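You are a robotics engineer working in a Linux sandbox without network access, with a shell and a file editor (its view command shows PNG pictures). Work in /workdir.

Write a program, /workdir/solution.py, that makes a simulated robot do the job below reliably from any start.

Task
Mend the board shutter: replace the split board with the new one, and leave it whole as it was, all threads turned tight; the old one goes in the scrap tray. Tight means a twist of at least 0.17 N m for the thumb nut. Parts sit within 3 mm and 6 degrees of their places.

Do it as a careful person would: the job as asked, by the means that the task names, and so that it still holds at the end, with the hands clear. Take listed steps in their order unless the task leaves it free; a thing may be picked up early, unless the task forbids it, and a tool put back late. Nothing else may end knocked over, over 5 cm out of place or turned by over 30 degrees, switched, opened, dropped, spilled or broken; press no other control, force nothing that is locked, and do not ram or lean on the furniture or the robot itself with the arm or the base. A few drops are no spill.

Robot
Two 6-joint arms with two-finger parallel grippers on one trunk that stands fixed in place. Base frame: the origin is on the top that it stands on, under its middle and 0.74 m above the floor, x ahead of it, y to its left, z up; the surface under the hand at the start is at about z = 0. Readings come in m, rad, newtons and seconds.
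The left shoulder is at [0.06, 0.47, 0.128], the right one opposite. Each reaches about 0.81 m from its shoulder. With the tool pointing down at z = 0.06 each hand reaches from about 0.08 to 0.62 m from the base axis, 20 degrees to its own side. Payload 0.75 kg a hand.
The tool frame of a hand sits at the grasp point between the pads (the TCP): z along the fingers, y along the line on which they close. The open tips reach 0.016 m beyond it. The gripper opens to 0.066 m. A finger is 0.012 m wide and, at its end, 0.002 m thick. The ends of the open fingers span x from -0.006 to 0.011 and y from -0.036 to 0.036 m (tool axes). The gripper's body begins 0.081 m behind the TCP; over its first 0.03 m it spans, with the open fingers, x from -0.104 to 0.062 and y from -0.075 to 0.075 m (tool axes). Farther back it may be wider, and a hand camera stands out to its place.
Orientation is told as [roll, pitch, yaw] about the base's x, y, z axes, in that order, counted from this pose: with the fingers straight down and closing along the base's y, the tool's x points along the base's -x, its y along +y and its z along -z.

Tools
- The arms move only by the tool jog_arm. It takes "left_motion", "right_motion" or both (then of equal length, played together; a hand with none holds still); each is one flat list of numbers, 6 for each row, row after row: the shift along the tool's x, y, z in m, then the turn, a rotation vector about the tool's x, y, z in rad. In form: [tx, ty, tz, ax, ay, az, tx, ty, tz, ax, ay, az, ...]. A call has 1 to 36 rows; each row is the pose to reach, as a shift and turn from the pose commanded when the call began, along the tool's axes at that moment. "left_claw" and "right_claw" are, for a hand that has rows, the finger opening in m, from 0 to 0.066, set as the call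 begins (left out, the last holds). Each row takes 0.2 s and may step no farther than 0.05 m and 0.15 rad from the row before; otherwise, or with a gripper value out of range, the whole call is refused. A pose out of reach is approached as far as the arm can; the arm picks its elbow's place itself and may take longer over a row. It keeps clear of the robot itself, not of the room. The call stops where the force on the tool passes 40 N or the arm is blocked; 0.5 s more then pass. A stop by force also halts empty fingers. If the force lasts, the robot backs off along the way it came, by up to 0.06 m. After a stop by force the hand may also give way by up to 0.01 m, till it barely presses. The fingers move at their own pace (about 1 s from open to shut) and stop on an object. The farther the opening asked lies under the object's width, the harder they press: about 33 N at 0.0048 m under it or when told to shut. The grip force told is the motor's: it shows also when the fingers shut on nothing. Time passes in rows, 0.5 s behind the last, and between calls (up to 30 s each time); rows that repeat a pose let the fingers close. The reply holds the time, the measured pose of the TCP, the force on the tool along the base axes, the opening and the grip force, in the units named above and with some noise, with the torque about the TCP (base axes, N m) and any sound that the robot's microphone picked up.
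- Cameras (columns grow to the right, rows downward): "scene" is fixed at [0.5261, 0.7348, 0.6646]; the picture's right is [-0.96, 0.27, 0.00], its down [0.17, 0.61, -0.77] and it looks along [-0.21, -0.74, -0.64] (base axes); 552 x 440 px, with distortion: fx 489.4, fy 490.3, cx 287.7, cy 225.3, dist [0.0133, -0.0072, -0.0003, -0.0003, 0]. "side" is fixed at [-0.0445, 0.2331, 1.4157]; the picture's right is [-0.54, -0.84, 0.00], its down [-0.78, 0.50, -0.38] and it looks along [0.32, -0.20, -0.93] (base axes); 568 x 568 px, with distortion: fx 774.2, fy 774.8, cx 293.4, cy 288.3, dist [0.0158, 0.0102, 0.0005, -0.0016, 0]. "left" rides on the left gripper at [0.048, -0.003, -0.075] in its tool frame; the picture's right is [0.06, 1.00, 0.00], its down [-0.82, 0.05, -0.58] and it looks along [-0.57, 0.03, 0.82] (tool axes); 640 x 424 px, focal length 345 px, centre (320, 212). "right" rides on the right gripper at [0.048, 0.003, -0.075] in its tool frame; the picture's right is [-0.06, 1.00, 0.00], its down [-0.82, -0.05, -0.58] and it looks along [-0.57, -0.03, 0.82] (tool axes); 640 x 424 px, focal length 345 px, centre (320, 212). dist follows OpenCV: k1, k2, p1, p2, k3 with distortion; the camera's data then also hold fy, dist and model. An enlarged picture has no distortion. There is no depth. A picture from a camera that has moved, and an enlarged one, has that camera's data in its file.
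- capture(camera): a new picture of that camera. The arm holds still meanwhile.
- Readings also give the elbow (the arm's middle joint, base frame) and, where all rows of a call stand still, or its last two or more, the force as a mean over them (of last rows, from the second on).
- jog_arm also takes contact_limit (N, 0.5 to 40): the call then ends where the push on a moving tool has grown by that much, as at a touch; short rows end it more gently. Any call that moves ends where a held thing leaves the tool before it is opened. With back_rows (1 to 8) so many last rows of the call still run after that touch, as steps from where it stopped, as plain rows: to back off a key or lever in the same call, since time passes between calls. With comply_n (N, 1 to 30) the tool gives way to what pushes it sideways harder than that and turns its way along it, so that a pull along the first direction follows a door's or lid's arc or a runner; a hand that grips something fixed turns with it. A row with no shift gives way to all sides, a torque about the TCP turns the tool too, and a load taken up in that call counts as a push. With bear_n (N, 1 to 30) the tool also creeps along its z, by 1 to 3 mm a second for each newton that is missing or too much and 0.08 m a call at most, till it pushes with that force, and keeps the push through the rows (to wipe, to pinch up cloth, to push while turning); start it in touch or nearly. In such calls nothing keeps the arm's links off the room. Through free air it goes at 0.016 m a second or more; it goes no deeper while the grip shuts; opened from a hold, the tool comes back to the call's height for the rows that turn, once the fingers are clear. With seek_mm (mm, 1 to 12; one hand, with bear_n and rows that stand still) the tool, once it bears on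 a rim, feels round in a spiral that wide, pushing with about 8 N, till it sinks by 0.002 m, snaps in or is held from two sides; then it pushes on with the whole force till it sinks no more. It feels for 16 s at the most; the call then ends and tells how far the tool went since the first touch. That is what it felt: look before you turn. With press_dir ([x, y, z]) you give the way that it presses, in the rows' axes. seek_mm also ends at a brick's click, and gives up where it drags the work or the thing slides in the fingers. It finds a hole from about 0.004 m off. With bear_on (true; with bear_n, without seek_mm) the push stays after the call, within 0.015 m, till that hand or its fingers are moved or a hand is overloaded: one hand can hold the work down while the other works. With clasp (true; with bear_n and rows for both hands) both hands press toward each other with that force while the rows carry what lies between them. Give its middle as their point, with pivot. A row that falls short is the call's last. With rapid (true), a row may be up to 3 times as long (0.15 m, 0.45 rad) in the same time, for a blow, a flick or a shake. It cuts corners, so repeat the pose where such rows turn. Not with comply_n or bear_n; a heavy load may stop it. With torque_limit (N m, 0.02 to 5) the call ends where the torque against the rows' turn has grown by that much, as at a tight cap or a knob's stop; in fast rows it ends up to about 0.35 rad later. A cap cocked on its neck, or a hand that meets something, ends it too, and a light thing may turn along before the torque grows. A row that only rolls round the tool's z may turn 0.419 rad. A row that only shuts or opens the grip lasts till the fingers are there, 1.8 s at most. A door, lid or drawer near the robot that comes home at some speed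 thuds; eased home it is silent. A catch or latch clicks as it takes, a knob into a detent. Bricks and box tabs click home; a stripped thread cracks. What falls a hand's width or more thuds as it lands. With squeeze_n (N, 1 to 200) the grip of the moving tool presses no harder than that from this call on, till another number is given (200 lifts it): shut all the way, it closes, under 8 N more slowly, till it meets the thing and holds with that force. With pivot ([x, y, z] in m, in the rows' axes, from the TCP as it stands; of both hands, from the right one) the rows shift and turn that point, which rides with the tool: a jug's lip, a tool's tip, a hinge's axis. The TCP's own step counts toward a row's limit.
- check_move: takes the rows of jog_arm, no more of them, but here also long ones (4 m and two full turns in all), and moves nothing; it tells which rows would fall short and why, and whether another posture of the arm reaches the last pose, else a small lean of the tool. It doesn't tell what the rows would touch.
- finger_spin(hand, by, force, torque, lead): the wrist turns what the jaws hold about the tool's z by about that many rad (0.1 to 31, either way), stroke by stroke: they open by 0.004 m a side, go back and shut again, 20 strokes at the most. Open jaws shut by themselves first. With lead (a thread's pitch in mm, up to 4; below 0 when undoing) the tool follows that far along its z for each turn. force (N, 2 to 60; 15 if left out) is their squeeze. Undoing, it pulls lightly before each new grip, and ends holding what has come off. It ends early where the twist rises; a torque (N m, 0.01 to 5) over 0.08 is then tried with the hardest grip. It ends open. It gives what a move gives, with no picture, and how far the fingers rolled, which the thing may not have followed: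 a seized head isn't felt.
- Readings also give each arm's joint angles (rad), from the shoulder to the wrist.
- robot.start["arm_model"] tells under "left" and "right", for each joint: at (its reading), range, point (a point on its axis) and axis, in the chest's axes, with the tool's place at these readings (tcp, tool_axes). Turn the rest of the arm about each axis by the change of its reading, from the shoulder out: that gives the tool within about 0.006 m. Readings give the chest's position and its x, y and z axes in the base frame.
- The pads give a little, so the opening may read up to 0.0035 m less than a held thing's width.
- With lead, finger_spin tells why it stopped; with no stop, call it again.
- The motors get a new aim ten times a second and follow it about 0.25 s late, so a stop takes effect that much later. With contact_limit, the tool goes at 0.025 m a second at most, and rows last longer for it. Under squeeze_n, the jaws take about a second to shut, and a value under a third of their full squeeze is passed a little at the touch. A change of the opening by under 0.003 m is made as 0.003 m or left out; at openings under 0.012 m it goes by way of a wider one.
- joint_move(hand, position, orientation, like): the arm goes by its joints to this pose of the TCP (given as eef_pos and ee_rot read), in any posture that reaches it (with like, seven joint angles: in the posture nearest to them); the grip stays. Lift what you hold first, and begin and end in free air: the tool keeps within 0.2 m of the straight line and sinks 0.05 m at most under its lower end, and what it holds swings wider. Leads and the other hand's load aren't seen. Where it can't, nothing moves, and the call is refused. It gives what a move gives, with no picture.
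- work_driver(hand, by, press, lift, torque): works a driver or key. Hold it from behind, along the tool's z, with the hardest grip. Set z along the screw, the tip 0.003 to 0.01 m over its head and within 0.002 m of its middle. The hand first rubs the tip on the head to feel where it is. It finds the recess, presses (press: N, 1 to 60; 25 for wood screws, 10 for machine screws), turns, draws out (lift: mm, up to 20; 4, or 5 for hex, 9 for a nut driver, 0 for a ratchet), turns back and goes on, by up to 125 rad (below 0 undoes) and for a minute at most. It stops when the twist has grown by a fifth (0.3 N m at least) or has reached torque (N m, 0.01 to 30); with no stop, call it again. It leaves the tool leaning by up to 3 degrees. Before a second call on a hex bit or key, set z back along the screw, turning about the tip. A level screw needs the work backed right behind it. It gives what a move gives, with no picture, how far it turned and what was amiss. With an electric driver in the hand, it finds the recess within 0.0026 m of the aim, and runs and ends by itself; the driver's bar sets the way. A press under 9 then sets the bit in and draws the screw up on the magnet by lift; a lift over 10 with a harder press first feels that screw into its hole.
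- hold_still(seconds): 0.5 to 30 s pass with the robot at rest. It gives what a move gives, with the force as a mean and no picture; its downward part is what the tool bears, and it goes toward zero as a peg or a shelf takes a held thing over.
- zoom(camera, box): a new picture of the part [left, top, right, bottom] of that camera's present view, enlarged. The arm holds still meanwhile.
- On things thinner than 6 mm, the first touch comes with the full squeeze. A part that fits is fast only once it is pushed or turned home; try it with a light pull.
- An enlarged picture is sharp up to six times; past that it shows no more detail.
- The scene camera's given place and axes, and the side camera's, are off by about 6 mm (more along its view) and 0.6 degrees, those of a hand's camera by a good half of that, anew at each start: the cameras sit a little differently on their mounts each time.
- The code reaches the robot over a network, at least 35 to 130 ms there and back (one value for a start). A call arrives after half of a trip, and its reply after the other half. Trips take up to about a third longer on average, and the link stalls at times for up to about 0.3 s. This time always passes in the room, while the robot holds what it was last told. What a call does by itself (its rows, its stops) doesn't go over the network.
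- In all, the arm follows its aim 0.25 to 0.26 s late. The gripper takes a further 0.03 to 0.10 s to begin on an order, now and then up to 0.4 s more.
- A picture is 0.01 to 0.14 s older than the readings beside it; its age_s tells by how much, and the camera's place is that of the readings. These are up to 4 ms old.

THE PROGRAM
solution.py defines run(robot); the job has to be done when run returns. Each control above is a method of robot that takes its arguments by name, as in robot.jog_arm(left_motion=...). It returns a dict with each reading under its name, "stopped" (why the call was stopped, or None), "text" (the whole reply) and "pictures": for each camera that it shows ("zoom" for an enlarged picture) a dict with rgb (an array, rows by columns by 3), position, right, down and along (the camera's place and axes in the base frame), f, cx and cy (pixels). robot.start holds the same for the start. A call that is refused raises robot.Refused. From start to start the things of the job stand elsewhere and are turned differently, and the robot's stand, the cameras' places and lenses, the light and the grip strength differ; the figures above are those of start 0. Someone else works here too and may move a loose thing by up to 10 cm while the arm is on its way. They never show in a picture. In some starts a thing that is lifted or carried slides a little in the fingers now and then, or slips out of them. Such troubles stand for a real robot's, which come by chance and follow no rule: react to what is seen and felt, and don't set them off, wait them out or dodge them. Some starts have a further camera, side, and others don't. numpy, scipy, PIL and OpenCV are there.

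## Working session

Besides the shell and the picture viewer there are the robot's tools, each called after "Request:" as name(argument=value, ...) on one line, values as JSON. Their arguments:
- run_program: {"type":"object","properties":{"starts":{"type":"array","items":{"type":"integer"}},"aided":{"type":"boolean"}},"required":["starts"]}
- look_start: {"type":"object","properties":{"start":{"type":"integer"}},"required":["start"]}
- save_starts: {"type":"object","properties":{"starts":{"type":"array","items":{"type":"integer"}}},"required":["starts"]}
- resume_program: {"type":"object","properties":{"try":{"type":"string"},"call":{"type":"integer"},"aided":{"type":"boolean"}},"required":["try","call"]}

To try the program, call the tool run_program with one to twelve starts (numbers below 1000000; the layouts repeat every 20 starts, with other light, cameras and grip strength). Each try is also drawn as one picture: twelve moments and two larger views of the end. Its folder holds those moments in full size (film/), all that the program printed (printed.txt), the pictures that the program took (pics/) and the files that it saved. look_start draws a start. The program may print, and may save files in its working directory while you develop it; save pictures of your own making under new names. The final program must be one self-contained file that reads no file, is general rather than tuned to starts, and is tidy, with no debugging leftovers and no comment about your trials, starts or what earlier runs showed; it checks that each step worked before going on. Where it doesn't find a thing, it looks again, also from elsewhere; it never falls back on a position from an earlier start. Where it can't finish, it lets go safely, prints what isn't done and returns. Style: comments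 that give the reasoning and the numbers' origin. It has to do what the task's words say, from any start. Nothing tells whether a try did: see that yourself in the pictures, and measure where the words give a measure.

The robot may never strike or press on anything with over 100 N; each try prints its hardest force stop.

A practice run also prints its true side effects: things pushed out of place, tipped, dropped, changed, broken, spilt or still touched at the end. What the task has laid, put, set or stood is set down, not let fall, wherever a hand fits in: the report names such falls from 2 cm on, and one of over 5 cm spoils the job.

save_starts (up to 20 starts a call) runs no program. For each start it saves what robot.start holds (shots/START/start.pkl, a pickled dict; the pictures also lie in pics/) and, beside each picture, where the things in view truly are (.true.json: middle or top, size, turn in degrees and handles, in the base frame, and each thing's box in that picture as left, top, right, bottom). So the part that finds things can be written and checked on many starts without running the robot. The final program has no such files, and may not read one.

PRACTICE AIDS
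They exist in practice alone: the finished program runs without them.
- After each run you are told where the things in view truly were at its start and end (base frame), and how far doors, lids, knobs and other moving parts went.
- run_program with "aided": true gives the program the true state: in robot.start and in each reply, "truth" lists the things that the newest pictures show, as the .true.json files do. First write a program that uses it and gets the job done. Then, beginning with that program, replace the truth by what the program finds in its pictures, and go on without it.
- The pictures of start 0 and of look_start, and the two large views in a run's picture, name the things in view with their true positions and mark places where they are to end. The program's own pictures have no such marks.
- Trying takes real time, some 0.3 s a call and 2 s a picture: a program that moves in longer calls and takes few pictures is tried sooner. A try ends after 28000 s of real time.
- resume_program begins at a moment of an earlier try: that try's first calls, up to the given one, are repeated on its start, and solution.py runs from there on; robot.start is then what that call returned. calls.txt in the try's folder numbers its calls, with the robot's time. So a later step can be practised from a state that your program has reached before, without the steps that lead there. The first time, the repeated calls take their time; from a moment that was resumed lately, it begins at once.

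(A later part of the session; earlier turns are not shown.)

```bash
cd /workdir; cat dev/geom.py dev/link_dev.py dev/vision.py
```

```text
import numpy as np
import cv2
from scipy.spatial.transform import Rotation

MM = 0.001
DEG = np.pi / 180
DOWN = np.diag([-1.0, 1.0, -1.0])  # tool axes with the fingers straight down, closing along y


class Trouble(Exception):
    """A step can't be finished."""


class Lost(Exception):
    """A thing has left the fingers, or isn't where it should be; it has to be taken up anew."""


# ---------------------------------------------------------------- rigid poses (4 x 4 matrices)

def pose(p=(0, 0, 0), R=None):
    T = np.eye(4)
    T[:3, 3] = p
    if R is not None:
        T[:3, :3] = R
    return T


def rot(w):
    return Rotation.from_rotvec(np.array(w, float)).as_matrix()


def rotvec(R):
    return Rotation.from_matrix(R).as_rotvec()


def flat(x, y, z=0.0, yaw=0.0):
    return pose((x, y, z), rot((0, 0, yaw)))


def inv(T):
    return pose(-T[:3, :3].T @ T[:3, 3], T[:3, :3].T)


def apply(T, X):
    return np.asarray(X, float) @ T[:3, :3].T + T[:3, 3]


def nudge(v):
    """The pose of a six-number step: shift, then rotation vector."""
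    return pose(v[:3], rot(v[3:]))


def step_of(T):
    return np.r_[T[:3, 3], rotvec(T[:3, :3])]


def yaw_of(T):
    return np.arctan2(T[1, 0], T[0, 0])


def tilt_of(T):
    return np.arccos(min(1.0, abs(T[2, 2])))


def unit(v):
    v = np.asarray(v, float)
    return v / np.maximum(np.linalg.norm(v, axis=-1, keepdims=True), 1e-12)


def wrap(a, period=2 * np.pi):
    return (a + period / 2) % period - period / 2


def tool_at(x, y, z, yaw=0.0):
    return flat(x, y, z, yaw) @ pose(R=DOWN)


def heading(H):
    """The yaw of a tool that points down."""
    return yaw_of(H @ pose(R=DOWN))


def raised(T, by):
    return pose((0, 0, by)) @ T


def between(start, end, stride):
    """Poses along the straight way, stride apart and turning by 0.11 rad at most (a row may turn 0.15)."""
    step = step_of(inv(start) @ end)
    n = int(max(np.linalg.norm(step[:3]) / stride, np.linalg.norm(step[3:]) / 0.11)) + 1
    return [start @ nudge(step * (i + 1) / n) for i in range(n)]
from dev.geom import *
import pickle, time, os
np.set_printoptions(suppress=True,linewidth=220)
def mm(v,d=1): return np.round(np.asarray(v)*1e3,d)
class Link:
    def __init__(s,robot):
        s.robot=robot; s.last=dict(robot.start); s.n=0; s.log=[]; s.out=open('out.txt','w'); s.shots=0
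    def call(s,name,**k):
        r=getattr(s.robot,name)(**k); s.n+=1
        s.last.update(r)
        pics={c:{a:b for a,b in p.items() if a!='rgb'} for c,p in r.get('pictures',{}).items()}
        s.log.append((name,k,{a:b for a,b in dict(s.last,pictures=pics).items() if a not in('arm_model','text')}))
        extra=[l for l in r['text'].split('\n') if 'ound' in l or 'heard' in l]
        if r['stopped'] or extra: s.say('   !',name,r['stopped'],*extra)
        return r
    def say(s,*a): print(s.n,'t%.0f'%s.last['time'],*a,file=s.out,flush=True)
    def show(s,view,fits,tag):
        im=(np.clip((view.img/255)**0.7,0,1)*255).astype(np.uint8)[:,:,::-1].copy()
        for F in fits:
            if not hasattr(F,'debug'): continue
            for u,ok in zip(F.debug[0],F.debug[2]):
                cv2.circle(im,tuple(int(x) for x in u*16),18,(255,255,0) if ok else (0,0,255),-1,cv2.LINE_AA,4)
        os.makedirs('ov',exist_ok=True); s.shots+=1
        cv2.imwrite('ov_%03d_%s.jpg'%(s.n,tag.replace(' ','_')),im,[cv2.IMWRITE_JPEG_QUALITY,85])
    def note(s,**k):
        if s.log: s.log[-1][2].update(k)
    def save(s): pickle.dump(s.log,open('log.pkl','wb'))
from dev.geom import *


# ---------------------------------------------------------------- pictures and edges

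def greenness(c):
    return (c[..., 1] - c[..., 0]) / (c[..., 1] + c[..., 0] + 12)


def blueness(c):
    return (c[..., 2] + 3) / (c.sum(-1) + 9)


def brightness(c):
    return np.log(c.sum(-1) / 3 + 12)


def goldness(c):
    return (c[..., 0] - c[..., 2]) / (c[..., 0] + c[..., 2] + 20)


# For each kind of edge: colour measures, one of which falls from the inside to the outside by at least so much
# (a negative number: it rises). Only differences across an edge are used, so a colour cast drops out.
KINDS = {
    'green': [(greenness, 0.05)],
    'paint': [(greenness, 0.05), (brightness, 0.15)],
    'red': [(greenness, -0.12)],
    'bright': [(brightness, 0.12)],
    'pale': [(brightness, 0.05)],
    'dark': [(brightness, -0.2)],
    'rim': [(brightness, -0.15), (brightness, 0.15)],
    'gold': [(goldness, 0.1)],
    'iron': [(blueness, 0.022), (brightness, -0.25), (greenness, -0.045)],
    'steel': [(blueness, 0.03)],
    'worn': [(greenness, 0.04), (brightness, 0.2)],
}


def contrast(kind, inside, outside):
    """The step between two colours, in units of the least that counts as an edge of this kind."""
    return np.max([(measure(inside) - measure(outside)) / least for measure, least in KINDS[kind]], 0)


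class View:
    """One picture, freed of distortion, and where its camera stood."""

    def __init__(self, pic, camera):
        self.camera = camera
        self.f = pic['f']
        self.c = np.array([pic['cx'], pic['cy']]) - 0.5  # pixel centres lie on whole numbers here
        self.img = pic['rgb'].astype(np.float32)
        self.h, self.w = self.img.shape[:2]
        if pic.get('dist') is not None:
            K = [np.array([[self.f, 0, self.c[0]], [0, fy, self.c[1]], [0, 0, 1]]) for fy in (pic.get('fy', self.f), self.f)]
            self.img = cv2.undistort(self.img, K[0], np.array(pic['dist'], float), None, K[1])
        self.free = np.ones((self.h, self.w), bool)

    def project(self, Y):
        return Y[..., :2] / np.maximum(Y[..., 2:], 1e-3) * self.f + self.c

    def sees(self, Y, margin=4):
        uv = self.project(Y)
        ok = (Y[..., 2] > 0.02) & (uv > margin).all(-1) & (uv < (self.w - 1 - margin, self.h - 1 - margin)).all(-1)
        ij = np.where(ok[..., None], np.rint(uv), 0).astype(int)
        return ok & self.free[ij[..., 1], ij[..., 0]]

    def sample(self, uv):
        grid = uv.reshape(len(uv), -1, 2).astype(np.float32)
        out = cv2.remap(self.img, grid, None, cv2.INTER_LINEAR, borderMode=cv2.BORDER_REPLICATE)
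        return out.reshape(uv.shape[:-1] + (3,))

    def find_edges(self, uv, normal, kinds, reach):
        """Along each normal, the offset in pixels of the nearest good edge of its kind, and whether there is one."""
        n = len(uv)
        s = np.arange(-np.ceil(reach) - 4, np.ceil(reach) + 4.01, 0.5)
        side = np.c_[-normal[:, 1], normal[:, 0]]
        across = uv[:, None] + s[:, None] * normal[:, None]
        colour = self.sample(across[:, :, None] + np.arange(-2, 3)[:, None] * side[:, None, None]).mean(2)
        fall = np.zeros((n, len(s)))
        for kind in set(kinds):
            c = colour[kinds == kind]
            fall[kinds == kind, 4:-4] = contrast(kind, c[:, :-8], c[:, 8:])
        slope = np.zeros((n, len(s)))
        slope[:, 2:-2] = np.linalg.norm(colour[:, 4:] - colour[:, :-4], axis=2)
        peak = (slope >= np.roll(slope, 1, 1)) & (slope > np.roll(slope, -1, 1)) & (slope > 4) & (np.abs(s) <= reach)
        score = np.where(peak & (fall > 1), np.minimum(fall, 2.5) * np.exp(-(s / reach) ** 2), 0)
        k = np.clip(score.argmax(1), 4, len(s) - 5)
        i = np.arange(n)
        a, b, c = slope[i, k - 1], slope[i, k], slope[i, k + 1]
        fine = 0.25 * (a - c) / np.minimum(a - 2 * b + c, -1e-6)
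        return s[k] + np.clip(fine, -0.5, 0.5), score.max(1) > 0


class Edges:
    """Points on a thing's edges: place, direction along the edge, a direction out of the thing, kind and weight."""

    def __init__(self):
        self.rows = []

    def add(self, X, along, out, kind, sigma):
        """One edge. Its points share most of their error (sigma, in m), so together they count as few."""
        self.rows.append((X, np.broadcast_to(along, X.shape), np.broadcast_to(out, X.shape),
                          np.full(len(X), kind, 'U8'), np.full(len(X), sigma), np.full(len(X), len(self.rows))))

    def line(self, a, b, out, kind, sigma, gap=0.004):
        a, b = np.asarray(a, float), np.asarray(b, float)
        n = max(int(np.linalg.norm(b - a) / gap), 2)
        self.add(a + (b - a) * ((np.arange(n) + 0.5) / n)[:, None], unit(b - a), out, kind, sigma)

    def arc(self, centre, r, kind, sigma, middle=0.0, half=np.pi, n=16):
        a = middle + half * (2 * (np.arange(n) + 0.5) / n - 1)
        out = np.c_[np.cos(a), np.sin(a), 0 * a]
        self.add(np.asarray(centre) + r * out, np.c_[-out[:, 1], out[:, 0], 0 * a], out, kind, sigma)

    def slab(self, eye, f, lo, hi, kind, sigma, bevel, corner=0.003, creases=False):
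        """A box seen from above: its top edges against the background or, where a side shows, that side's foot."""
        for axis in (0, 1):
            for sign, at in ((-1, lo[axis]), (1, hi[axis])):
                out = np.eye(3)[axis] * sign
                a, b = np.array(lo, float), np.array(hi, float)
                a[axis] = b[axis] = at
                a[1 - axis] += corner
                b[1 - axis] -= corner
                front, height = (eye[axis] - at) * sign, eye[2] - hi[2]
                # A rounded edge shows its outline a little inside the sharp corner.
                slant = np.arctan2(abs(front), abs(height))
                inset = bevel * (1 - 1 / (np.cos(slant) + np.sin(slant)))
                side_px = f * (hi[2] - lo[2]) * front / (front ** 2 + height ** 2)
                if side_px < 0.5:
                    shift = inset * (out + [0, 0, 1])
                    self.line([*a[:2], hi[2]] - shift, [*b[:2], hi[2]] - shift, out, kind, sigma)
                else:
                    shift = inset * (out - [0, 0, 1])
                    blurred = 2 if side_px > 4 else 6
                    self.line([*a[:2], lo[2]] - shift, [*b[:2], lo[2]] - shift, out, kind, blurred * sigma)
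                    if creases and side_px > 4:
                        shift = 0.3 * bevel * (out + [0, 0, 1])
                        self.line([*a[:2], hi[2]] - shift, [*b[:2], hi[2]] - shift, out, 'bright', 2 * sigma)


def outline(shape, eye, f):
    edges = Edges()
    shape.outline(edges, eye, f)
    return [np.concatenate(column) for column in zip(*edges.rows)]


def blocked(eye, X, lo, hi):
    """Whether the box lo..hi lies between each point X and the eye."""
    d = eye - X
    d = np.where(np.abs(d) < 1e-9, 1e-9, d)
    t0, t1 = (np.asarray(lo) - X) / d, (np.asarray(hi) - X) / d
    return np.maximum(np.minimum(t0, t1).max(1), 0) < np.minimum(np.maximum(t0, t1).min(1), 1)


class Fit:
    """A shape's pose, the information (inverse covariance) of a step in its own axes, and how many of the edge
    points that ought to show were found: their count, their share, and the count of those that fix it in the
    weaker of its two level directions."""

    def __init__(self, T, info, count, share, least):
        self.T, self.info, self.count, self.share, self.least = T, info, count, share, least

    @property
    def merit(self):
        return self.count * self.share ** 2


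def match(view, T, shape, screens, reach):
    """Pair the shape's visible edge points, at pose T, with edges in the picture."""
    M = inv(view.camera) @ T
    eye = inv(M)[:3, 3]
    X, along, out, kinds, sigma, group = outline(shape, eye, view.f)
    Y = apply(M, X)
    ok = view.sees(Y)
    for S, boxes in [(np.eye(4), shape.covers)] + [(inv(s.T) @ T, s.shape.boxes) for s in screens]:
        for lo, hi in boxes:
            ok &= ~blocked(apply(S, eye), apply(S, X), lo, hi)
    X, along, out, kinds, sigma, group, Y = (a[ok] for a in (X, along, out, kinds, sigma, group, Y))
    if len(X) < 6:
        return None
    uv = view.project(Y)
    t = unit(view.project(apply(M, X + 1e-4 * along)) - uv)
    normal = np.c_[t[:, 1], -t[:, 0]]
    normal *= np.sign(((view.project(apply(M, X + 1e-4 * out)) - uv) * normal).sum(1))[:, None]
    d, found = view.find_edges(uv, normal, kinds, reach)
    # An edge is good to 0.3 px plus its model's error, and counts as three independent points at most.
    px = np.hypot(0.3, sigma * view.f / Y[:, 2])
    crowd = np.maximum(np.bincount(group)[group] / 3, 1)
    return X, out, uv + d[:, None] * normal, normal, found, px, crowd


def fit(view, shape, T, prior, screens=(), reach=8, home=None):
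    """Refine a shape's pose T by its edges, looking reach pixels far at first. prior is the information of a step
    from home (T, if left out); screens are things that may hide it."""
    home = T if home is None else home
    reaches = [r for r in (40, 25, 15, 8, 4) if r <= reach] + [2.5, 2.5]
    for reach in reaches:
        pairs = match(view, T, shape, screens, reach)
        if pairs is None:
            return Fit(home, np.zeros((6, 6)), 0, 0.0, 0)
        X, out, target, normal, found, px, crowd = pairs
        for _ in range(4):
            M = inv(view.camera) @ T
            Y = apply(M, X)
            r = ((view.project(Y) - target) * normal).sum(1)
            g = view.f / Y[:, 2:] * np.c_[normal, -(normal * Y[:, :2]).sum(1) / Y[:, 2]] @ M[:3, :3]
            J = np.c_[g, np.cross(X, g)]
            scale = np.maximum(px, reach / 4)
            w = found / (1 + (r / (1.5 * scale)) ** 2) ** 2 / (scale ** 2 * crowd)
            info = J.T @ (J * w[:, None])
            T = T @ nudge(-np.linalg.solve(info + prior, J.T @ (w * r) + prior @ step_of(inv(home) @ T)))
    good = found & (np.abs(r) < np.maximum(1.2, 2 * px))
    # A long thing that has slid along itself still matches most of its outline, so each way is judged by itself.
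    facing = out[:, :2] ** 2
    shares = (good @ facing + 1) / (facing.sum(0) + 1.5)
    result = Fit(T, info, int(good.sum()), min(good.mean(), 1.15 * shares.min()), (good @ facing).min())
    result.debug = (view.project(apply(inv(view.camera) @ T, X)), target, good, r)  # dev
    return result


def search(view, shape, centre, radius, screens=(), most=4):
    """The likeliest poses of a shape that lies level at the centre's height, within radius of it. The picture is
    laid flat on the plane of the shape's top, and the outline is slid and turned over it."""
    size = max(np.hypot(*np.abs(box).max(0)[:2]) for box in shape.boxes)
    cell = max(min(size / 12, 0.003), radius / 120)
    plane = centre[2] + shape.top
    n, pad = int(radius / cell), int(1.5 * size / cell) + 8
    ticks = np.arange(-n - pad, n + pad + 1) * cell
    ground = np.stack(np.meshgrid(centre[0] + ticks, centre[1] + ticks, [plane], indexing='ij'), -1)[:, :, 0]
    Y = apply(inv(view.camera), ground)
    colour = cv2.GaussianBlur(view.sample(view.project(Y)), (3, 3), 0.6)
    eye, seen = view.camera[:3, 3], view.sees(Y)
    for screen in screens:
        for lo, hi in screen.shape.boxes:
            seen[seen] = ~blocked(apply(inv(screen.T), eye), apply(inv(screen.T), ground[seen]), lo, hi)
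    seen = cv2.erode(np.uint8(seen), np.ones((5, 5))) > 0
    responses = {}

    def response(kind, k):
        # How much each cell looks like an edge that faces way k of 16; what is hidden counts as a weak maybe.
        if (kind, k) not in responses:
            d = np.rint(1.6 * np.array([np.cos(k * np.pi / 8), np.sin(k * np.pi / 8)])).astype(int)
            step = contrast(kind, np.roll(colour, d, (0, 1)), np.roll(colour, -d, (0, 1)))
            step = cv2.dilate(np.float32(np.clip(step / 2, -0.5, 1)), np.ones((2, 2)))
            responses[kind, k] = np.where(seen, step, np.float32(0.2))
        return responses[kind, k]

    yaws = np.arange(0, shape.period, 1.5 * cell / size) if shape.period else [0.0]
    best, best_yaw = np.full((2 * n + 1,) * 2, -1.0), np.zeros((2 * n + 1,) * 2)
    for yaw in yaws:
        T = flat(*centre, yaw)
        X, _, out, kinds = outline(shape, apply(inv(T), eye), 1e-3 if shape.period else view.f)[:4]
        X, out = apply(T, X), out @ T[:3, :3].T
        X = eye + (X - eye) * (plane - eye[2]) / (X[:, 2:] - eye[2])
        offsets = np.clip(np.rint((X - centre)[:, :2] / cell).astype(int) + pad, 0, 2 * pad)
        ways = np.rint(np.arctan2(out[:, 1], out[:, 0]) * 8 / np.pi).astype(int) % 16
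        some = range(0, len(X), len(X) // 90 + 1)
        score = np.zeros(best.shape, np.float32)
        for i in some:
            a, b = offsets[i]
            score += response(kinds[i], ways[i])[a:a + 2 * n + 1, b:b + 2 * n + 1]
        score /= len(some)
        best_yaw[score > best] = yaw
        best = np.maximum(best, score)
    peaks = np.argwhere((best >= cv2.dilate(best, np.ones((7, 7)))) & (best > 0.25))
    peaks = sorted(peaks, key=lambda p: -best[tuple(p)])[:most]
    return [flat(*(centre + np.r_[(p - n) * cell, 0]), best_yaw[tuple(p)]) for p in peaks]


def spread(*sigmas):
    """The information matrix of independent errors of these sizes."""
    return np.diag(1 / np.array(sigmas, float) ** 2)


def adjoint(T):
    """Carries a step in the axes of T into the axes that T is given in."""
    R, p = T[:3, :3], T[:3, 3]
    A = np.zeros((6, 6))
    A[:3, :3] = A[3:, 3:] = R
    A[:3, 3:] = np.cross(p, R.T).T
    return A


def carried(info, T):
    """Information about a step in the axes of T, told for the axes that T is given in."""
    A = adjoint(inv(T))
    return A.T @ info @ A
```

```bash
cd /workdir; cat dev/shapes.py dev/arm.py
```

```text
from dev.vision import *


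# ---------------------------------------------------------------- the parts
# Sizes are those of the real parts. Each part's origin lies on its underside. The job's frame is the shutter's:
# origin on the table under its middle, y along the boards. A shape tells its outline, boxes that hide what lies
# behind it, covers (boxes that hide its own outline), its top's height and the turn after which it looks the same.

JIG_TOP, LEDGE_TOP, BOARD_TOP, STRAP_TOP, STUD_TOP = 0.012, 0.030, 0.044, 0.048, 0.059
STUD_X, STUD_Y = 0.071, 0.105  # studs at (+-x, +-y), dowels and the boards' holes at (0, +-y)


def box(x, y, z, margin=0.0):
    """A box from three ranges; a single number is a range about zero."""
    ranges = np.array([(-r, r) if np.isscalar(r) else r for r in (x, y, z)], float)
    return ranges.T + np.outer((-1, 1), (margin, margin, 0))


class Frame:
    """The two sound boards, which stay on the ledges, and their studs."""
    top, period = BOARD_TOP, np.pi
    boards = [box((x - 0.0275, x + 0.0275), 0.17, (LEDGE_TOP, BOARD_TOP)) for x in (-STUD_X, STUD_X)]
    studs = [box((x, x), (y, y), (BOARD_TOP, STUD_TOP), 0.003) for x in (-STUD_X, STUD_X) for y in (-STUD_Y, STUD_Y)]
    boxes = [b - (0, 0, 0.001) for b in boards] + studs
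    covers = [box((x - 0.026, x + 0.026), 0.168, (0.031, 0.043)) for x in (-STUD_X, STUD_X)]
    covers += [box(0.0435, (y - 0.026, y + 0.026), (0.02, 0.032)) for y in (-STUD_Y, STUD_Y)]

    def outline(self, edges, eye, f):
        for lo, hi in self.boards:
            edges.slab(eye, f, lo, hi, 'green', 0.0001, 0.001, creases=True)


class Board:
    top, period, width, weight = 0.014, np.pi, 0.055, 1.5
    boxes, covers = [box(0.0275, 0.17, (0.0005, 0.0145), 0.001)], ()
    # Taken a little off the middle, so that the camera still sees the hole ahead. The tips end 3 mm over the
    # underside, and with this opening they have 4 mm to spare on either side in the 16 mm gaps between the boards.
    grips, opening = [tool_at(0, s * 0.025, 0.019, s * np.pi / 2) for s in (1, -1)], 0.064

    def __init__(self, kind):
        self.kind = kind

    def outline(self, edges, eye, f):
        edges.slab(eye, f, (-0.0275, -0.17, 0), (0.0275, 0.17, self.top), self.kind, 0.00015, 0.001)
        for y in (-STUD_Y, STUD_Y):
            edges.arc((0, y, self.top), 0.005, 'dark', 0.0001, n=12)


class Strap:
    """The origin lies midway between the holes, x runs from the barrel to the arrow head."""
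    top, period, width, weight = 0.004, 2 * np.pi, 0.030, 3.0
    boxes = [box((-0.128, 0.106), 0.017, (0.0005, 0.005), 0.001), box((-0.128, -0.11), 0.015, (0.0005, 0.018), 0.001)]
    covers = [box((-0.127, -0.111), 0.014, (0.005, 0.017))]
    # Taken about where it balances; there the tips can reach 4 mm under it, into the gap between two boards.
    grips, opening = [tool_at(-0.0325, 0, 0.012)], 0.042

    def outline(self, edges, eye, f):
        for s in (-1, 1):
            for a, b in (((-0.108, 0.015), (0.082, 0.015)), ((0.090, 0.0155), (0.104, 0.002))):
                a, b = np.multiply((a, b), (1, s))
                out = np.r_[unit(((a - b)[1] * s, (b - a)[0] * s)), 0]
                z = 0 if (eye[:2] - a) @ out[:2] > 0 else self.top
                edges.line((*a, z), (*b, z), out, 'iron', 0.0001 if z else 0.0003)
        # The barrel's far side, where the line of sight grazes it.
        sight = unit(np.array((-0.119 - eye[0], 0, 0.009 - eye[2])))
        out = np.array((sight[2], 0, -sight[0]))
        graze = np.array((-0.119, 0, 0.009)) + 0.009 * out
        edges.line(graze - (0, 0.013, 0), graze + (0, 0.013, 0), out, 'iron', 0.0004)
        for x in (-STUD_X, STUD_X):
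            edges.arc((x, 0, self.top), 0.0038, 'rim', 0.0002, n=10)


class Nut:
    top, period, width, weight = 0.016, 0, 0.0235, 0.5
    boxes, covers = [box(0.0125, 0.0125, (0.0005, 0.016), 0.001)], ()
    grips, opening = [tool_at(0, 0, 0.0195)], 0.036

    def outline(self, edges, eye, f):
        toward = np.arctan2(eye[1], eye[0])
        half = np.arccos(min(0.0123 / max(np.hypot(eye[0], eye[1]), 1e-6), 1))  # of the wall that faces the eye
        edges.arc((0, 0, 0.0153), 0.0123, 'gold', 0.00015, toward + np.pi, np.pi - half, 24)
        if half > 0.3:
            edges.arc((0, 0, 0.004), 0.0123, 'gold', 0.0004, toward, half, 12)
        edges.arc((0, 0, self.top), 0.00333, 'dark', 0.0001, n=12)


def basin(x, y, height):
    """The floor and the walls of an open box."""
    walls = [box((s * x, s * x), y, (0, height), 0.002) for s in (-1, 1)]
    walls += [box(x, (s * y, s * y), (0, height), 0.002) for s in (-1, 1)]
    return [box(x, y, (0, 0.002))] + walls


class Tray:
    top, period = 0.030, np.pi
    boxes, covers = basin(0.048, 0.1905, top), ()

    def outline(self, edges, eye, f):
        edges.slab(eye, f, (-0.05, -0.1925, 0), (0.05, 0.1925, self.top), 'red', 0.001, 0.003, 0.012)


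class Dish:
    top, period = 0.014, np.pi / 2
    boxes, covers = basin(0.058, 0.058, top), ()

    def outline(self, edges, eye, f):
        edges.slab(eye, f, (-0.06, -0.06, 0.006), (0.06, 0.06, self.top), 'steel', 0.001, 0.001, 0.012)


class Rests:
    """The two sticks on the jig that are meant for the straps."""
    top, period = 0.008, np.pi
    boxes, covers = [box((x - 0.005, x + 0.005), 0.085, (0, 0.008)) for x in (-0.06, 0.06)], ()

    def outline(self, edges, eye, f):
        for lo, hi in self.boxes:
            edges.slab(eye, 0, lo, hi, 'pale', 0.0005, 0, 0.001)


class Thing:
    """A part or fixture: its shape, its pose as last known (None while it isn't) and its place in the shutter."""

    def __init__(self, name, shape, T=None):
        self.name, self.shape, self.T, self.place = name, shape, T, T

    def corners(self, lo, hi):
        return apply(self.T, np.stack(np.meshgrid(*zip(lo, hi)), -1).reshape(8, 3))
from dev.shapes import *


# ---------------------------------------------------------------- the hand and its camera

# Corners of one finger in tool axes, y counted from its inner face; measured in the hand cameras' pictures.
TIP_NEAR, TIP_FAR, TIP_OUTER = (0.00835, 0, 0.016), (-0.00155, 0, 0.016), (0.00835, 0.002, 0.016)
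ROOT_FAR, ROOT_OUTER = (-0.0213, 0.0054, -0.04), (0.01975, 0.02586, -0.04)
FINGER_HULLS = (
    (TIP_NEAR, TIP_FAR, TIP_OUTER, ROOT_FAR, ROOT_OUTER, (-0.0266, 0.0068, -0.055), (-0.03, 0.05, -0.055)),
    (ROOT_OUTER, (0.01975, 0.008, -0.04), (0.01975, 0.07, -0.04), (-0.03, 0.07, -0.04), (-0.03, 0.02, -0.04)))
TIP = 0.016  # the tips' reach beyond the TCP
OPEN = 0.066


def finger_points(points, gap, sign):
    return (np.array(points, float) + (0, gap / 2, 0)) * (1, sign, 1)


class Fingers:
    """The fingers' outline as the hand's own camera sees it, in tool axes."""
    covers = ()

    def __init__(self, gap):
        self.gap = gap

    def outline(self, edges, eye, f):
        for sign in (-1, 1):
            for a, b, t0, t1, out in ((ROOT_OUTER, TIP_OUTER, 0.3, 0.97, (1, 0, 0)),
                                      (TIP_NEAR, TIP_FAR, 0.15, 0.85, (0, -1, 0)),
                                      (TIP_FAR, ROOT_FAR, 0.03, 0.8, (0, -1, 0))):
                a, b = finger_points((a, b), self.gap, sign)
                edges.line(a + t0 * (b - a), a + t1 * (b - a), np.multiply(out, (1, sign, 1)), 'dark', 0.0, 0.002)


class Chain:
    """The arm's six turning joints as robot.start tells them."""

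    def __init__(self, model, chest):
        self.moving = [i for i, axis in enumerate(model['axis']) if np.linalg.norm(axis) > 0.5]
        self.at = np.array(model['at'])[self.moving]
        self.range = np.array(model['range'])[self.moving]
        self.point = apply(chest, np.array(model['point'])[self.moving])
        self.axis = unit(np.array(model['axis'])[self.moving] @ chest[:3, :3].T)
        self.tool = chest @ pose(model['tcp'], Rotation.from_matrix(np.array(model['tool_axes']).T).as_matrix())
        self.spin = np.sign(self.axis[5] @ self.tool[:3, 2])  # the two arms' last joints count opposite ways

    def forward(self, q):
        """The tool's pose and each joint's point and axis."""
        turns = Rotation.from_rotvec(self.axis * (q - self.at)[:, None]).as_matrix()
        T, points, axes = np.eye(4), [], []
        for p, a, R in zip(self.point, self.axis, turns):
            points.append(apply(T, p))
            axes.append(T[:3, :3] @ a)
            T = T @ pose(p - R @ p, R)
        return T @ self.tool, np.array(points), np.array(axes)

    def jacobian(self, q):
        """The tool's step, in its own axes, for a turn of each joint."""
        T, points, axes = self.forward(q)
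        return np.c_[np.cross(axes, T[:3, 3] - points) @ T[:3, :3], axes @ T[:3, :3]].T

    def load(self, q):
        """The weight's torque on each joint, with rough masses (kg) for the links of such an arm."""
        T, points, axes = self.forward(q)
        middles = np.r_[(points[1:5] + points[2:6]) / 2, [apply(T, (0, 0, -0.1))]]
        weights = np.outer((0.8, 0.35, 0.4, 0.2, 0.6), (0, 0, -9.8))
        return np.array([axes[j] @ np.cross(middles[max(j - 1, 0):] - points[j], weights[max(j - 1, 0):]).sum(0)
                         for j in range(6)])


class Arm:
    """One arm. All poses are true ones in the job's frame: the gap between reading and truth is modelled as joint
    offsets, sag under weight, a shift of the arm's foot and one of the tool, and is learnt from pictures."""

    ERROR_SIZE = np.r_[[0.04] * 6, 1e-5, 0.002, 0.005, 0.012, 0.012, 1e-5, [0.004] * 3, [0.008] * 3, [0.0004] * 3, [0.003] * 3]
    BAND = np.array([2.5, 7, 5, 1, 1, 1.5]) * 1e-3  # rad by which friction lets each joint rest off its aim

    def __init__(self, link, side):
        self.link, self.side = link, side
        start = link.last
        chest = pose(start['chest position'], np.array(start['chest axes']).T)
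        self.chain = Chain(start['arm_model'][side], chest)
        self.sign = 1 if side == 'left' else -1
        # The camera's mount as the robot's description gives it; find_mount refines it.
        self.mount = pose((0.0479, -0.003 * self.sign, -0.0747),
                          rot((0, 0, -0.0597 * self.sign)) @ rot((0, -0.6129, 0)) @ rot((0, 0, np.pi / 2)))
        self.base = np.eye(4)
        self.error = np.zeros(24)
        self.cov = np.diag(self.ERROR_SIZE ** 2)
        self.fixed_at = None
        self.lead = np.zeros(6)
        self.held = self.hold = self.first_hold = None  # the thing in the fingers; its pose in tool axes, now and as taken

    def reading(self, name):
        return self.link.last[self.side + '_' + name]

    @property
    def q(self):
        return np.array(self.reading('joint angles'))[self.chain.moving]

    @property
    def gap(self):
        return self.reading('finger_gap')

    @property
    def force(self):
        return self.base[:3, :3] @ self.reading('wrist_force')

    def read_pose(self):
        return pose(self.reading('eef_pos'), Rotation.from_euler('xyz', self.reading('ee_rot')).as_matrix() @ DOWN)

    def model(self, q, error=None):
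        """The tool's true pose at joint readings q."""
        e = self.error if error is None else error
        bent = self.chain.forward(q + e[:6] + e[6:12] * self.chain.load(q))[0]
        return self.base @ nudge(e[12:18]) @ bent @ nudge(e[18:24])

    def where(self):
        return self.model(self.q)

    def solve(self, H, q):
        """Joint readings near q at which the tool truly is at H, or None."""
        for _ in range(40):
            miss = step_of(inv(self.model(q)) @ H)
            if np.abs(miss).max() < 2e-5:
                inside = (q > self.chain.range[:, 0] + 0.02) & (q < self.chain.range[:, 1] - 0.02)
                return q if inside.all() else None
            J = self.chain.jacobian(q)
            turn = np.linalg.solve(J.T @ J + 1e-5 * np.eye(6), J.T @ miss)
            q = q + turn * min(1, 0.3 / np.abs(turn).max())
        return None

    # ---- seeing

    def camera(self):
        return self.where() @ self.mount

    def look(self):
        """A picture from this hand, with the fingers masked."""
        picture = self.link.call('capture', camera=self.side)['pictures'][self.side]
        return self.mask_fingers(View(picture, self.camera()))

    def look_closer(self, view, X):
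        """The part of that view round the point X, enlarged four times."""
        size = np.array((view.w, view.h))
        corner = np.int32(np.clip(view.project(apply(inv(view.camera), X)) - size / 8, 0, 0.75 * size))
        reply = self.link.call('zoom', camera=self.side, box=np.r_[corner, corner + size // 4].tolist())
        return self.mask_fingers(View(reply['pictures']['zoom'], self.camera()))

    def mask_fingers(self, view):
        hidden = np.zeros((view.h, view.w), np.uint8)
        for sign in (-1, 1):
            for hull in FINGER_HULLS:
                uv = view.project(apply(inv(self.mount), finger_points(hull, self.gap, sign)))
                cv2.fillConvexPoly(hidden, cv2.convexHull(np.int32(uv)), 1)
        view.free = cv2.dilate(hidden, np.ones((11, 11), np.uint8)) == 0
        return view

    def find_mount(self, picture):
        """Fit the camera's mount to the fingers' outline. The mount is off by some 3 mm and 0.3 degrees."""
        view = View(picture, self.mount)
        prior = carried(spread(*[0.003] * 3, *[0.005] * 3), self.mount)
        shifts = [(0, 0, 0)] + [(x, y, 0) for x in (-0.004, 0.004) for y in (-0.004, 0.004)]
        best = max((fit(view, Fingers(self.gap), pose(s), prior, reach=25, home=np.eye(4)) for s in shifts),
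                   key=lambda f: f.count)
        self.link.say('mount', self.side, '%.2f' % best.share, best.count, mm(step_of(best.T)))  # dev
        if best.share > 0.6:
            self.mount = inv(best.T) @ self.mount
        return best.share > 0.6

    def tool_cov(self):
        """How unsure the tool's true pose is just now (a step in tool axes), and its change with the error model."""
        q = self.q
        here = inv(self.model(q))
        J = np.array([step_of(here @ self.model(q, self.error + d)) for d in np.eye(24) * 1e-5]).T / 1e-5
        return J @ self.cov @ J.T, J

    def encoder_cov(self):
        """The encoders count in steps of 1.5 mrad, which is 0.44 mrad rms."""
        J = self.chain.jacobian(self.q)
        return J @ J.T * 0.0005 ** 2

    def doubt(self, at, shift, turn):
        """Allow that the job's frame lies otherwise than thought, by so much shift and turn about a point."""
        A = adjoint(inv(self.base) @ pose(at))
        self.cov[12:18, 12:18] += A @ np.diag(np.r_[shift, turn] ** 2) @ A.T

    def drift(self):
        """Let the model give a little as the hand travels, for it isn't exact."""
        H = self.where()
        way = 0.0 if self.fixed_at is None else np.linalg.norm(step_of(inv(self.fixed_at) @ H) * (1, 1, 1, .1, .1, .1))
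        self.doubt(H[:3, 3], [0.0001 + 0.003 * way] * 3, [0.0004 + 0.01 * way] * 3)
        self.fixed_at = H

    def learn(self, H, info):
        """Take in that the tool truly is at H, known as well as info tells (a Kalman step, iterated)."""
        before = self.error.copy()
        L = np.linalg.cholesky(info + 1e-3 * np.eye(6)).T
        noise = np.eye(6) + L @ self.encoder_cov() @ L.T
        for _ in range(3):
            J = L @ self.tool_cov()[1]
            gain = self.cov @ J.T @ np.linalg.inv(J @ self.cov @ J.T + noise)
            self.error = before + gain @ (L @ step_of(inv(self.where()) @ H) + J @ (self.error - before))
        self.cov = self.cov - gain @ J @ self.cov
        self.cov = (self.cov + self.cov.T) / 2

    # ---- moving

    def jog(self, path, claw=None, touching=False, **options):
        """Play a path of joint aims. Rows count from the last aim, which leads the readings only while the hand
        presses on something; in free air every move ends with the aim amid the friction's dead band."""
        first = inv(self.chain.forward(self.q + self.lead)[0])
        rows = [float(v) for q in path for v in step_of(first @ self.chain.forward(q)[0])]
        if claw is not None:
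            options[self.side + '_claw'] = float(claw)
        reply = self.link.call('jog_arm', **{self.side + '_motion': rows}, **options)
        self.lead = path[-1] - self.q if touching and not reply['stopped'] else np.zeros(6)
        return reply

    def drive(self, goals, claw=None):
        """Go through these joint readings, each joint's aim led by its friction; the last row lets that lead go."""
        path, last, way = [], self.q, np.zeros(6)
        for q in goals:
            turned = np.abs(q - last) > 0.001
            way = np.where(turned, np.sign(q - last), way)
            last = np.where(turned, q, last)
            path.append(q + way * self.BAND)
        while len(path) > 33:  # a call takes 36 rows
            if self.jog(path[:24], claw, touching=True)['stopped']:
                return
            path = path[24:]
        self.jog(path + [path[-1]] * 2 + [goals[-1]], claw)

    def follow(self, poses, claw=None):
        goals = [self.q]
        for H in poses:
            goals.append(self.solve(H, goals[-1]))
            if goals[-1] is None:
                raise Trouble('the %s arm does not reach %s' % (self.side, np.round(H[:3, 3], 3)))
        self.drive(goals[1:], claw)

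    def move(self, H, stride=0.03, claw=None):
        self.follow(between(self.where(), H, stride), claw)

    def posture(self, H):
        """Joint readings for a pose with the fingers about straight down, elbow up, or None if out of reach."""
        dx, dy = apply(inv(self.base), H[:3, 3])[:2] - self.chain.point[0, :2]
        turn = np.arctan2(dy, dx) * self.chain.axis[0, 2]
        q = np.array([turn, 0.4, 1.0, 0.0, 1.8, 0.0])
        level = self.model(q)
        q[5] = wrap(heading(level) - heading(H)) * self.chain.spin
        return self.solve(H, q)

    def settle(self, H, allow, tries, point=np.eye(4)):
        """Bring the tool to H within allow: shift and turn, in the job's axes, of a point that rides with it."""
        for _ in range(tries):
            q = self.q
            here = self.model(q) @ point
            A = np.kron(np.eye(2), here[:3, :3]) / np.array(allow)[:, None]
            miss = A @ step_of(inv(here) @ H @ point)
            if np.abs(miss).max() < 1 or np.linalg.norm(self.force) > 20:  # there, or up against something
                break
            J = A @ adjoint(inv(point)) @ self.chain.jacobian(q)
            turn = np.linalg.solve(J.T @ J + np.eye(6) / 0.01 ** 2, J.T @ miss)
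            way = np.clip(turn / 0.001, -1, 1)
            self.jog([q + turn + way * self.BAND] * 2 + [q + turn])

    def take_weight(self, weight):
        """Let the next move aim higher by as much as shoulder and elbow (200 and 130 N m a rad) sag under it."""
        levers = -self.where()[2, :3] @ self.chain.jacobian(self.q)[:3]
        self.lead = weight * levers * (0, 1 / 200, 1 / 130, 0, 0, 0)

    def press(self, H, above, beyond, allow):
        """Come down on the pose H from so far above it, and aim so far beyond it. Only the shoulder's joint turns
        for that, since the friction of the others then keeps the aim that has been settled."""
        q = self.solve(H, self.q)
        if q is None:
            raise Trouble('the %s arm does not reach %s' % (self.side, np.round(H[:3, 3], 3)))
        up = np.eye(6)[1] / (H[:3, :3] @ self.chain.jacobian(q)[:3, 1])[2]  # turn for each metre of height
        start = self.model(q + above * up)
        self.move(start, 0.01)
        self.settle(start, allow, 6, self.hold)
        self.link.say('hover', mm(((self.where() - start) @ self.hold)[:3, 3]), mm(rotvec(self.where()[:3, :3] @ start[:3, :3].T)))  # dev
        q = self.q - np.sign(up) * self.BAND
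        self.jog([q - depth * up for depth in np.linspace(0, above + beyond, 7)[1:]], touching=True)

    def sink(self, depth):
        """Aim that much lower, again by the shoulder's joint alone."""
        q = self.q + self.lead
        q[1] -= depth / (self.where()[:3, :3] @ self.chain.jacobian(self.q)[:3, 1])[2]
        self.jog([q] * 2, touching=True)

    @property
    def twist(self):
        """The last joint's angle, counted about the tool's z: the way that tightens is positive."""
        return self.q[5] * self.chain.spin

    def roll(self, twist, claw=None, stride=0.41, **options):
        """Set the fingers, then turn the last joint alone to this twist."""
        q, angle = self.q + self.lead, (twist - self.twist) * self.chain.spin
        n = int(abs(angle) / stride) + 1
        return self.jog([q + (0, 0, 0, 0, 0, angle * i / n) for i in range(claw is None, n + 1)], claw, **options)

    def creep(self, angle):
        """Aim the last joint a little farther, and wait, so that the torque is read as a mean."""
        self.jog([self.q + self.lead + (0, 0, 0, 0, 0, angle * self.chain.spin)] * 3, touching=True)

    def grip(self, claw, **options):
        return self.jog([self.q + self.lead], claw, **options)
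```

```bash
cd /workdir; cat dev/eyes.py
```

```text
from dev.arm import *
from dev.link_dev import *


# ---------------------------------------------------------------- knowing where things are

class Bench:
    """What is known of the things on the bench, and the ways of looking that keep it true."""

    def __init__(self, robot):
        self.link = Link(robot)
        self.arms = [Arm(self.link, side) for side in ('left', 'right')]
        self.frame = Thing('shutter', Frame())
        self.old = Thing('split board', Board('worn'))
        self.new = Thing('new board', Board('paint'))
        self.tray = Thing('scrap tray', Tray())
        self.dish = Thing('nut dish', Dish())
        self.rests = Thing('strap rests', Rests())
        self.straps, self.nuts = [], []

    def others(self, thing):
        known = [self.frame, self.old, self.new, self.tray, self.dish, self.rests] + self.straps + self.nuts
        return [other for other in known if other is not thing and other.T is not None]

    def height_under(self, thing, T):
        """The top of the highest thing under a thing at T or within 15 mm of it; the jig's stops reach 24 mm."""
        lo, hi = thing.shape.boxes[0][:, :2] + [[-0.01], [0.01]]
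        grid = np.meshgrid(*(np.linspace(a, b, int((b - a) / 0.01) + 2) for a, b in zip(lo, hi)), [0])
        points = apply(T, np.stack(grid, -1).reshape(-1, 3))
        top = 0.024
        for other in self.others(thing):
            local = apply(inv(other.T), points)[:, :2]
            for lo, hi in other.shape.boxes:
                if ((local > lo[:2] - 0.005) & (local < hi[:2] + 0.005)).all(1).any():
                    top = max(top, other.corners(lo, hi)[:, 2].max())
        return top

    # ---- the hand's own pose

    def fix(self, arm, view):
        """Learn the hand's true pose from where the shutter shows in its picture."""
        arm.drift()
        H, screens = arm.where(), self.others(self.frame)
        known = arm.tool_cov()[0] + arm.encoder_cov()
        for cov in (known, known + np.diag([0.005 ** 2] * 3 + [0.02 ** 2] * 3)):
            prior = carried(np.linalg.inv(cov), H)
            unsure = np.sqrt(np.diag(cov))
            pixels = view.f * (unsure[:3].max() / 0.15 + unsure[3:].max())
            # Where the pose is too unsure for the nearest edges to be the right ones, try many likely poses.
            guesses = np.random.default_rng(0).multivariate_normal(np.zeros(6), cov, 40 if pixels > 8 else 0)
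            best = None
            for guess in [np.zeros(6), *guesses]:
                T = H @ nudge(guess) @ inv(H)
                found = fit(view, self.frame.shape, T, prior, screens, min(max(3 * pixels, 8), 25), np.eye(4))
                best = found if best is None or found.merit > best.merit else best
                if best.share > 0.85:
                    break
            self.link.say('  fix', arm.side, '%.2f' % best.share, best.count, 'px %.1f' % pixels, 'surprise', mm(apply(inv(best.T), H[:3, 3]) - H[:3, 3]), mm(-rotvec(best.T[:3, :3])), 'at', mm(H[:3, 3]))  # dev
            view.fits = getattr(view, 'fits', []) + [best]  # dev
            if best.share > 0.6 and best.count > 30:
                true = inv(best.T) @ H
                arm.learn(true, carried(best.info, inv(true)))
                view.camera = arm.camera()
                return True
            if best.count < 60 * best.share or not best.count:  # hardly any of the shutter is in view
                break
        return False

    def shaken(self):
        """The shutter has a millimetre of play in the jig, and may have used it."""
        for arm in self.arms:
            arm.doubt((0, 0, 0), (0.001, 0.001, 0.0001), (0.0005, 0.0005, 0.007))

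    # ---- the thing in the fingers

    def check_grip(self, arm):
        """Raise Lost unless the fingers stand as far apart as the thing is wide."""
        if abs(arm.gap - arm.held.shape.width) > 0.004:
            thing, arm.held = arm.held, None
            raise Lost('the %s is not in the fingers' % thing.name)

    def measure_hold(self, arm, view):
        """Find how the held thing sits. The pads fix it across and in yaw; it can slide and swivel between them."""
        thing, H = arm.held, arm.where()
        home, pads = H @ arm.first_hold, H @ pose((0, 0, 0.011))
        swivel = 0.01 if thing in self.nuts else 0.04
        sigma = np.array((0.002, 0.0005, 0.0015, 0.01, swivel, 0.01))
        wide = np.array((0.006, 0.0005, 0.004, 0.01, 0.12, 0.01))
        guesses = [pads @ nudge(g) @ inv(pads) @ home for g in np.random.default_rng(0).normal(size=(40, 6)) * wide]
        for sigma, starts, enough in ((sigma, [H @ arm.hold], 0.75), (wide, [H @ arm.hold] + guesses, 0.55)):
            prior = carried(spread(*sigma), inv(home) @ pads)
            best = max((fit(view, thing.shape, T, prior, (), 15, home) for T in starts), key=lambda f: f.merit)
            self.link.say('  hold', thing.name, '%.2f' % best.share, best.count, 'change', mm(step_of(inv(pads) @ best.T @ inv(H @ arm.hold) @ pads)), 'hold', mm(step_of(pose(R=DOWN) @ inv(H) @ best.T)), 'gap', arm.gap)  # dev
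            view.fits = getattr(view, 'fits', []) + [best]  # dev
            if best.share > enough and best.count > 15:
                arm.hold = inv(H) @ best.T
                return True
        return False

    def look(self, arm):
        """Take a picture with this hand, and learn from it where the hand is and how it holds what it has."""
        view = arm.look()
        if arm.held:
            self.check_grip(arm)
            self.measure_hold(arm, view)
            arm.held.T = arm.where() @ arm.hold
        view.fixed = self.fix(arm, view)
        if arm.held:
            arm.held.T = arm.where() @ arm.hold
        self.link.note(cam=view.camera, tool=arm.where()); self.link.show(view, view.fits, 'look')  # dev
        return view

    # ---- things that lie about

    def believable(self, thing, found):
        """Whether enough of the outline was found, and not on something else of the same make."""
        if found.share < 0.65 or found.least < 4 or found.count < (20 if thing in self.nuts else 45):
            return False
        twins = [other.T[:3, 3] for other in self.others(thing) if type(other.shape) is type(thing.shape)]
        if isinstance(thing.shape, Board):
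            twins += [(x, 0, LEDGE_TOP) for x in (-STUD_X, STUD_X)]
        return all(np.abs(apply(inv(found.T), twin) / (0.015, 0.015 if thing in self.nuts else 0.1, 0.012)).max() > 1
                   for twin in twins)

    def take(self, thing, found):
        """Note the pose found; of a symmetric thing, the one that is turned least."""
        yaw, period = yaw_of(found.T), thing.shape.period
        thing.T = found.T @ flat(0, 0, 0, (wrap(yaw, period) if period else 0) - yaw)

    def confirm(self, view, thing):
        """Measure a thing that should show about where it was last known."""
        prior = spread(0.006, 0.006, 0.003, 0.02, 0.02, 0.05)
        found = fit(view, thing.shape, thing.T, prior, self.others(thing), 15)
        self.link.say('  confirm', thing.name, '%.2f' % found.share, found.count, 'change', mm(step_of(inv(thing.T) @ found.T)), 'at', mm(step_of(found.T)))  # dev
        self.link.show(view, [found], 'confirm ' + thing.name)  # dev
        if self.believable(thing, found):
            self.take(thing, found)
            return True
        return False

    def scan(self, views, thing, centre, radius, levels):
        """Search these pictures for a thing that lies within radius of the centre, at about one of these heights."""
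        finds = []
        for view in views:
            for level in levels:
                for T in search(view, thing.shape, np.r_[centre[:2], level], radius, self.others(thing)):
                    near = view.camera[2, 3] < 0.45  # a camera far off can't tell the height by the size
                    prior = spread(0.02, 0.02, 0.012 if near else 0.002, *[0.04 if near else 0.01] * 2, 0.1)
                    finds.append(fit(view, thing.shape, T, prior, self.others(thing), 15 if near else 4))
                    finds[-1].view = view  # dev
        self.link.say('  scan', thing.name, [('%.2f' % f.share, f.count, int(f.least), *mm(f.T[:3, 3], 0).tolist()) for f in sorted(finds, key=lambda f: -f.merit)[:3]])  # dev
        finds = [found for found in finds if self.believable(thing, found) and (found.count > 110 or thing is not self.rests)]
        if finds:
            best = max(finds, key=lambda f: f.merit)
            self.take(thing, best)
            self.link.show(best.view, [best], 'scan ' + thing.name)  # dev
        return bool(finds)

    def room_views(self):
        """New pictures from the cameras that stand in the room."""
        views = []
        for name in {'scene', 'side'} & set(self.link.robot.start['pictures']):
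            picture = self.link.call('capture', camera=name)['pictures'][name]
            axes = Rotation.from_matrix(np.array([picture[k] for k in ('right', 'down', 'along')]).T).as_matrix()
            views.append(View(picture, self.arms[0].base @ pose(picture['position'], axes)))
        return views
```

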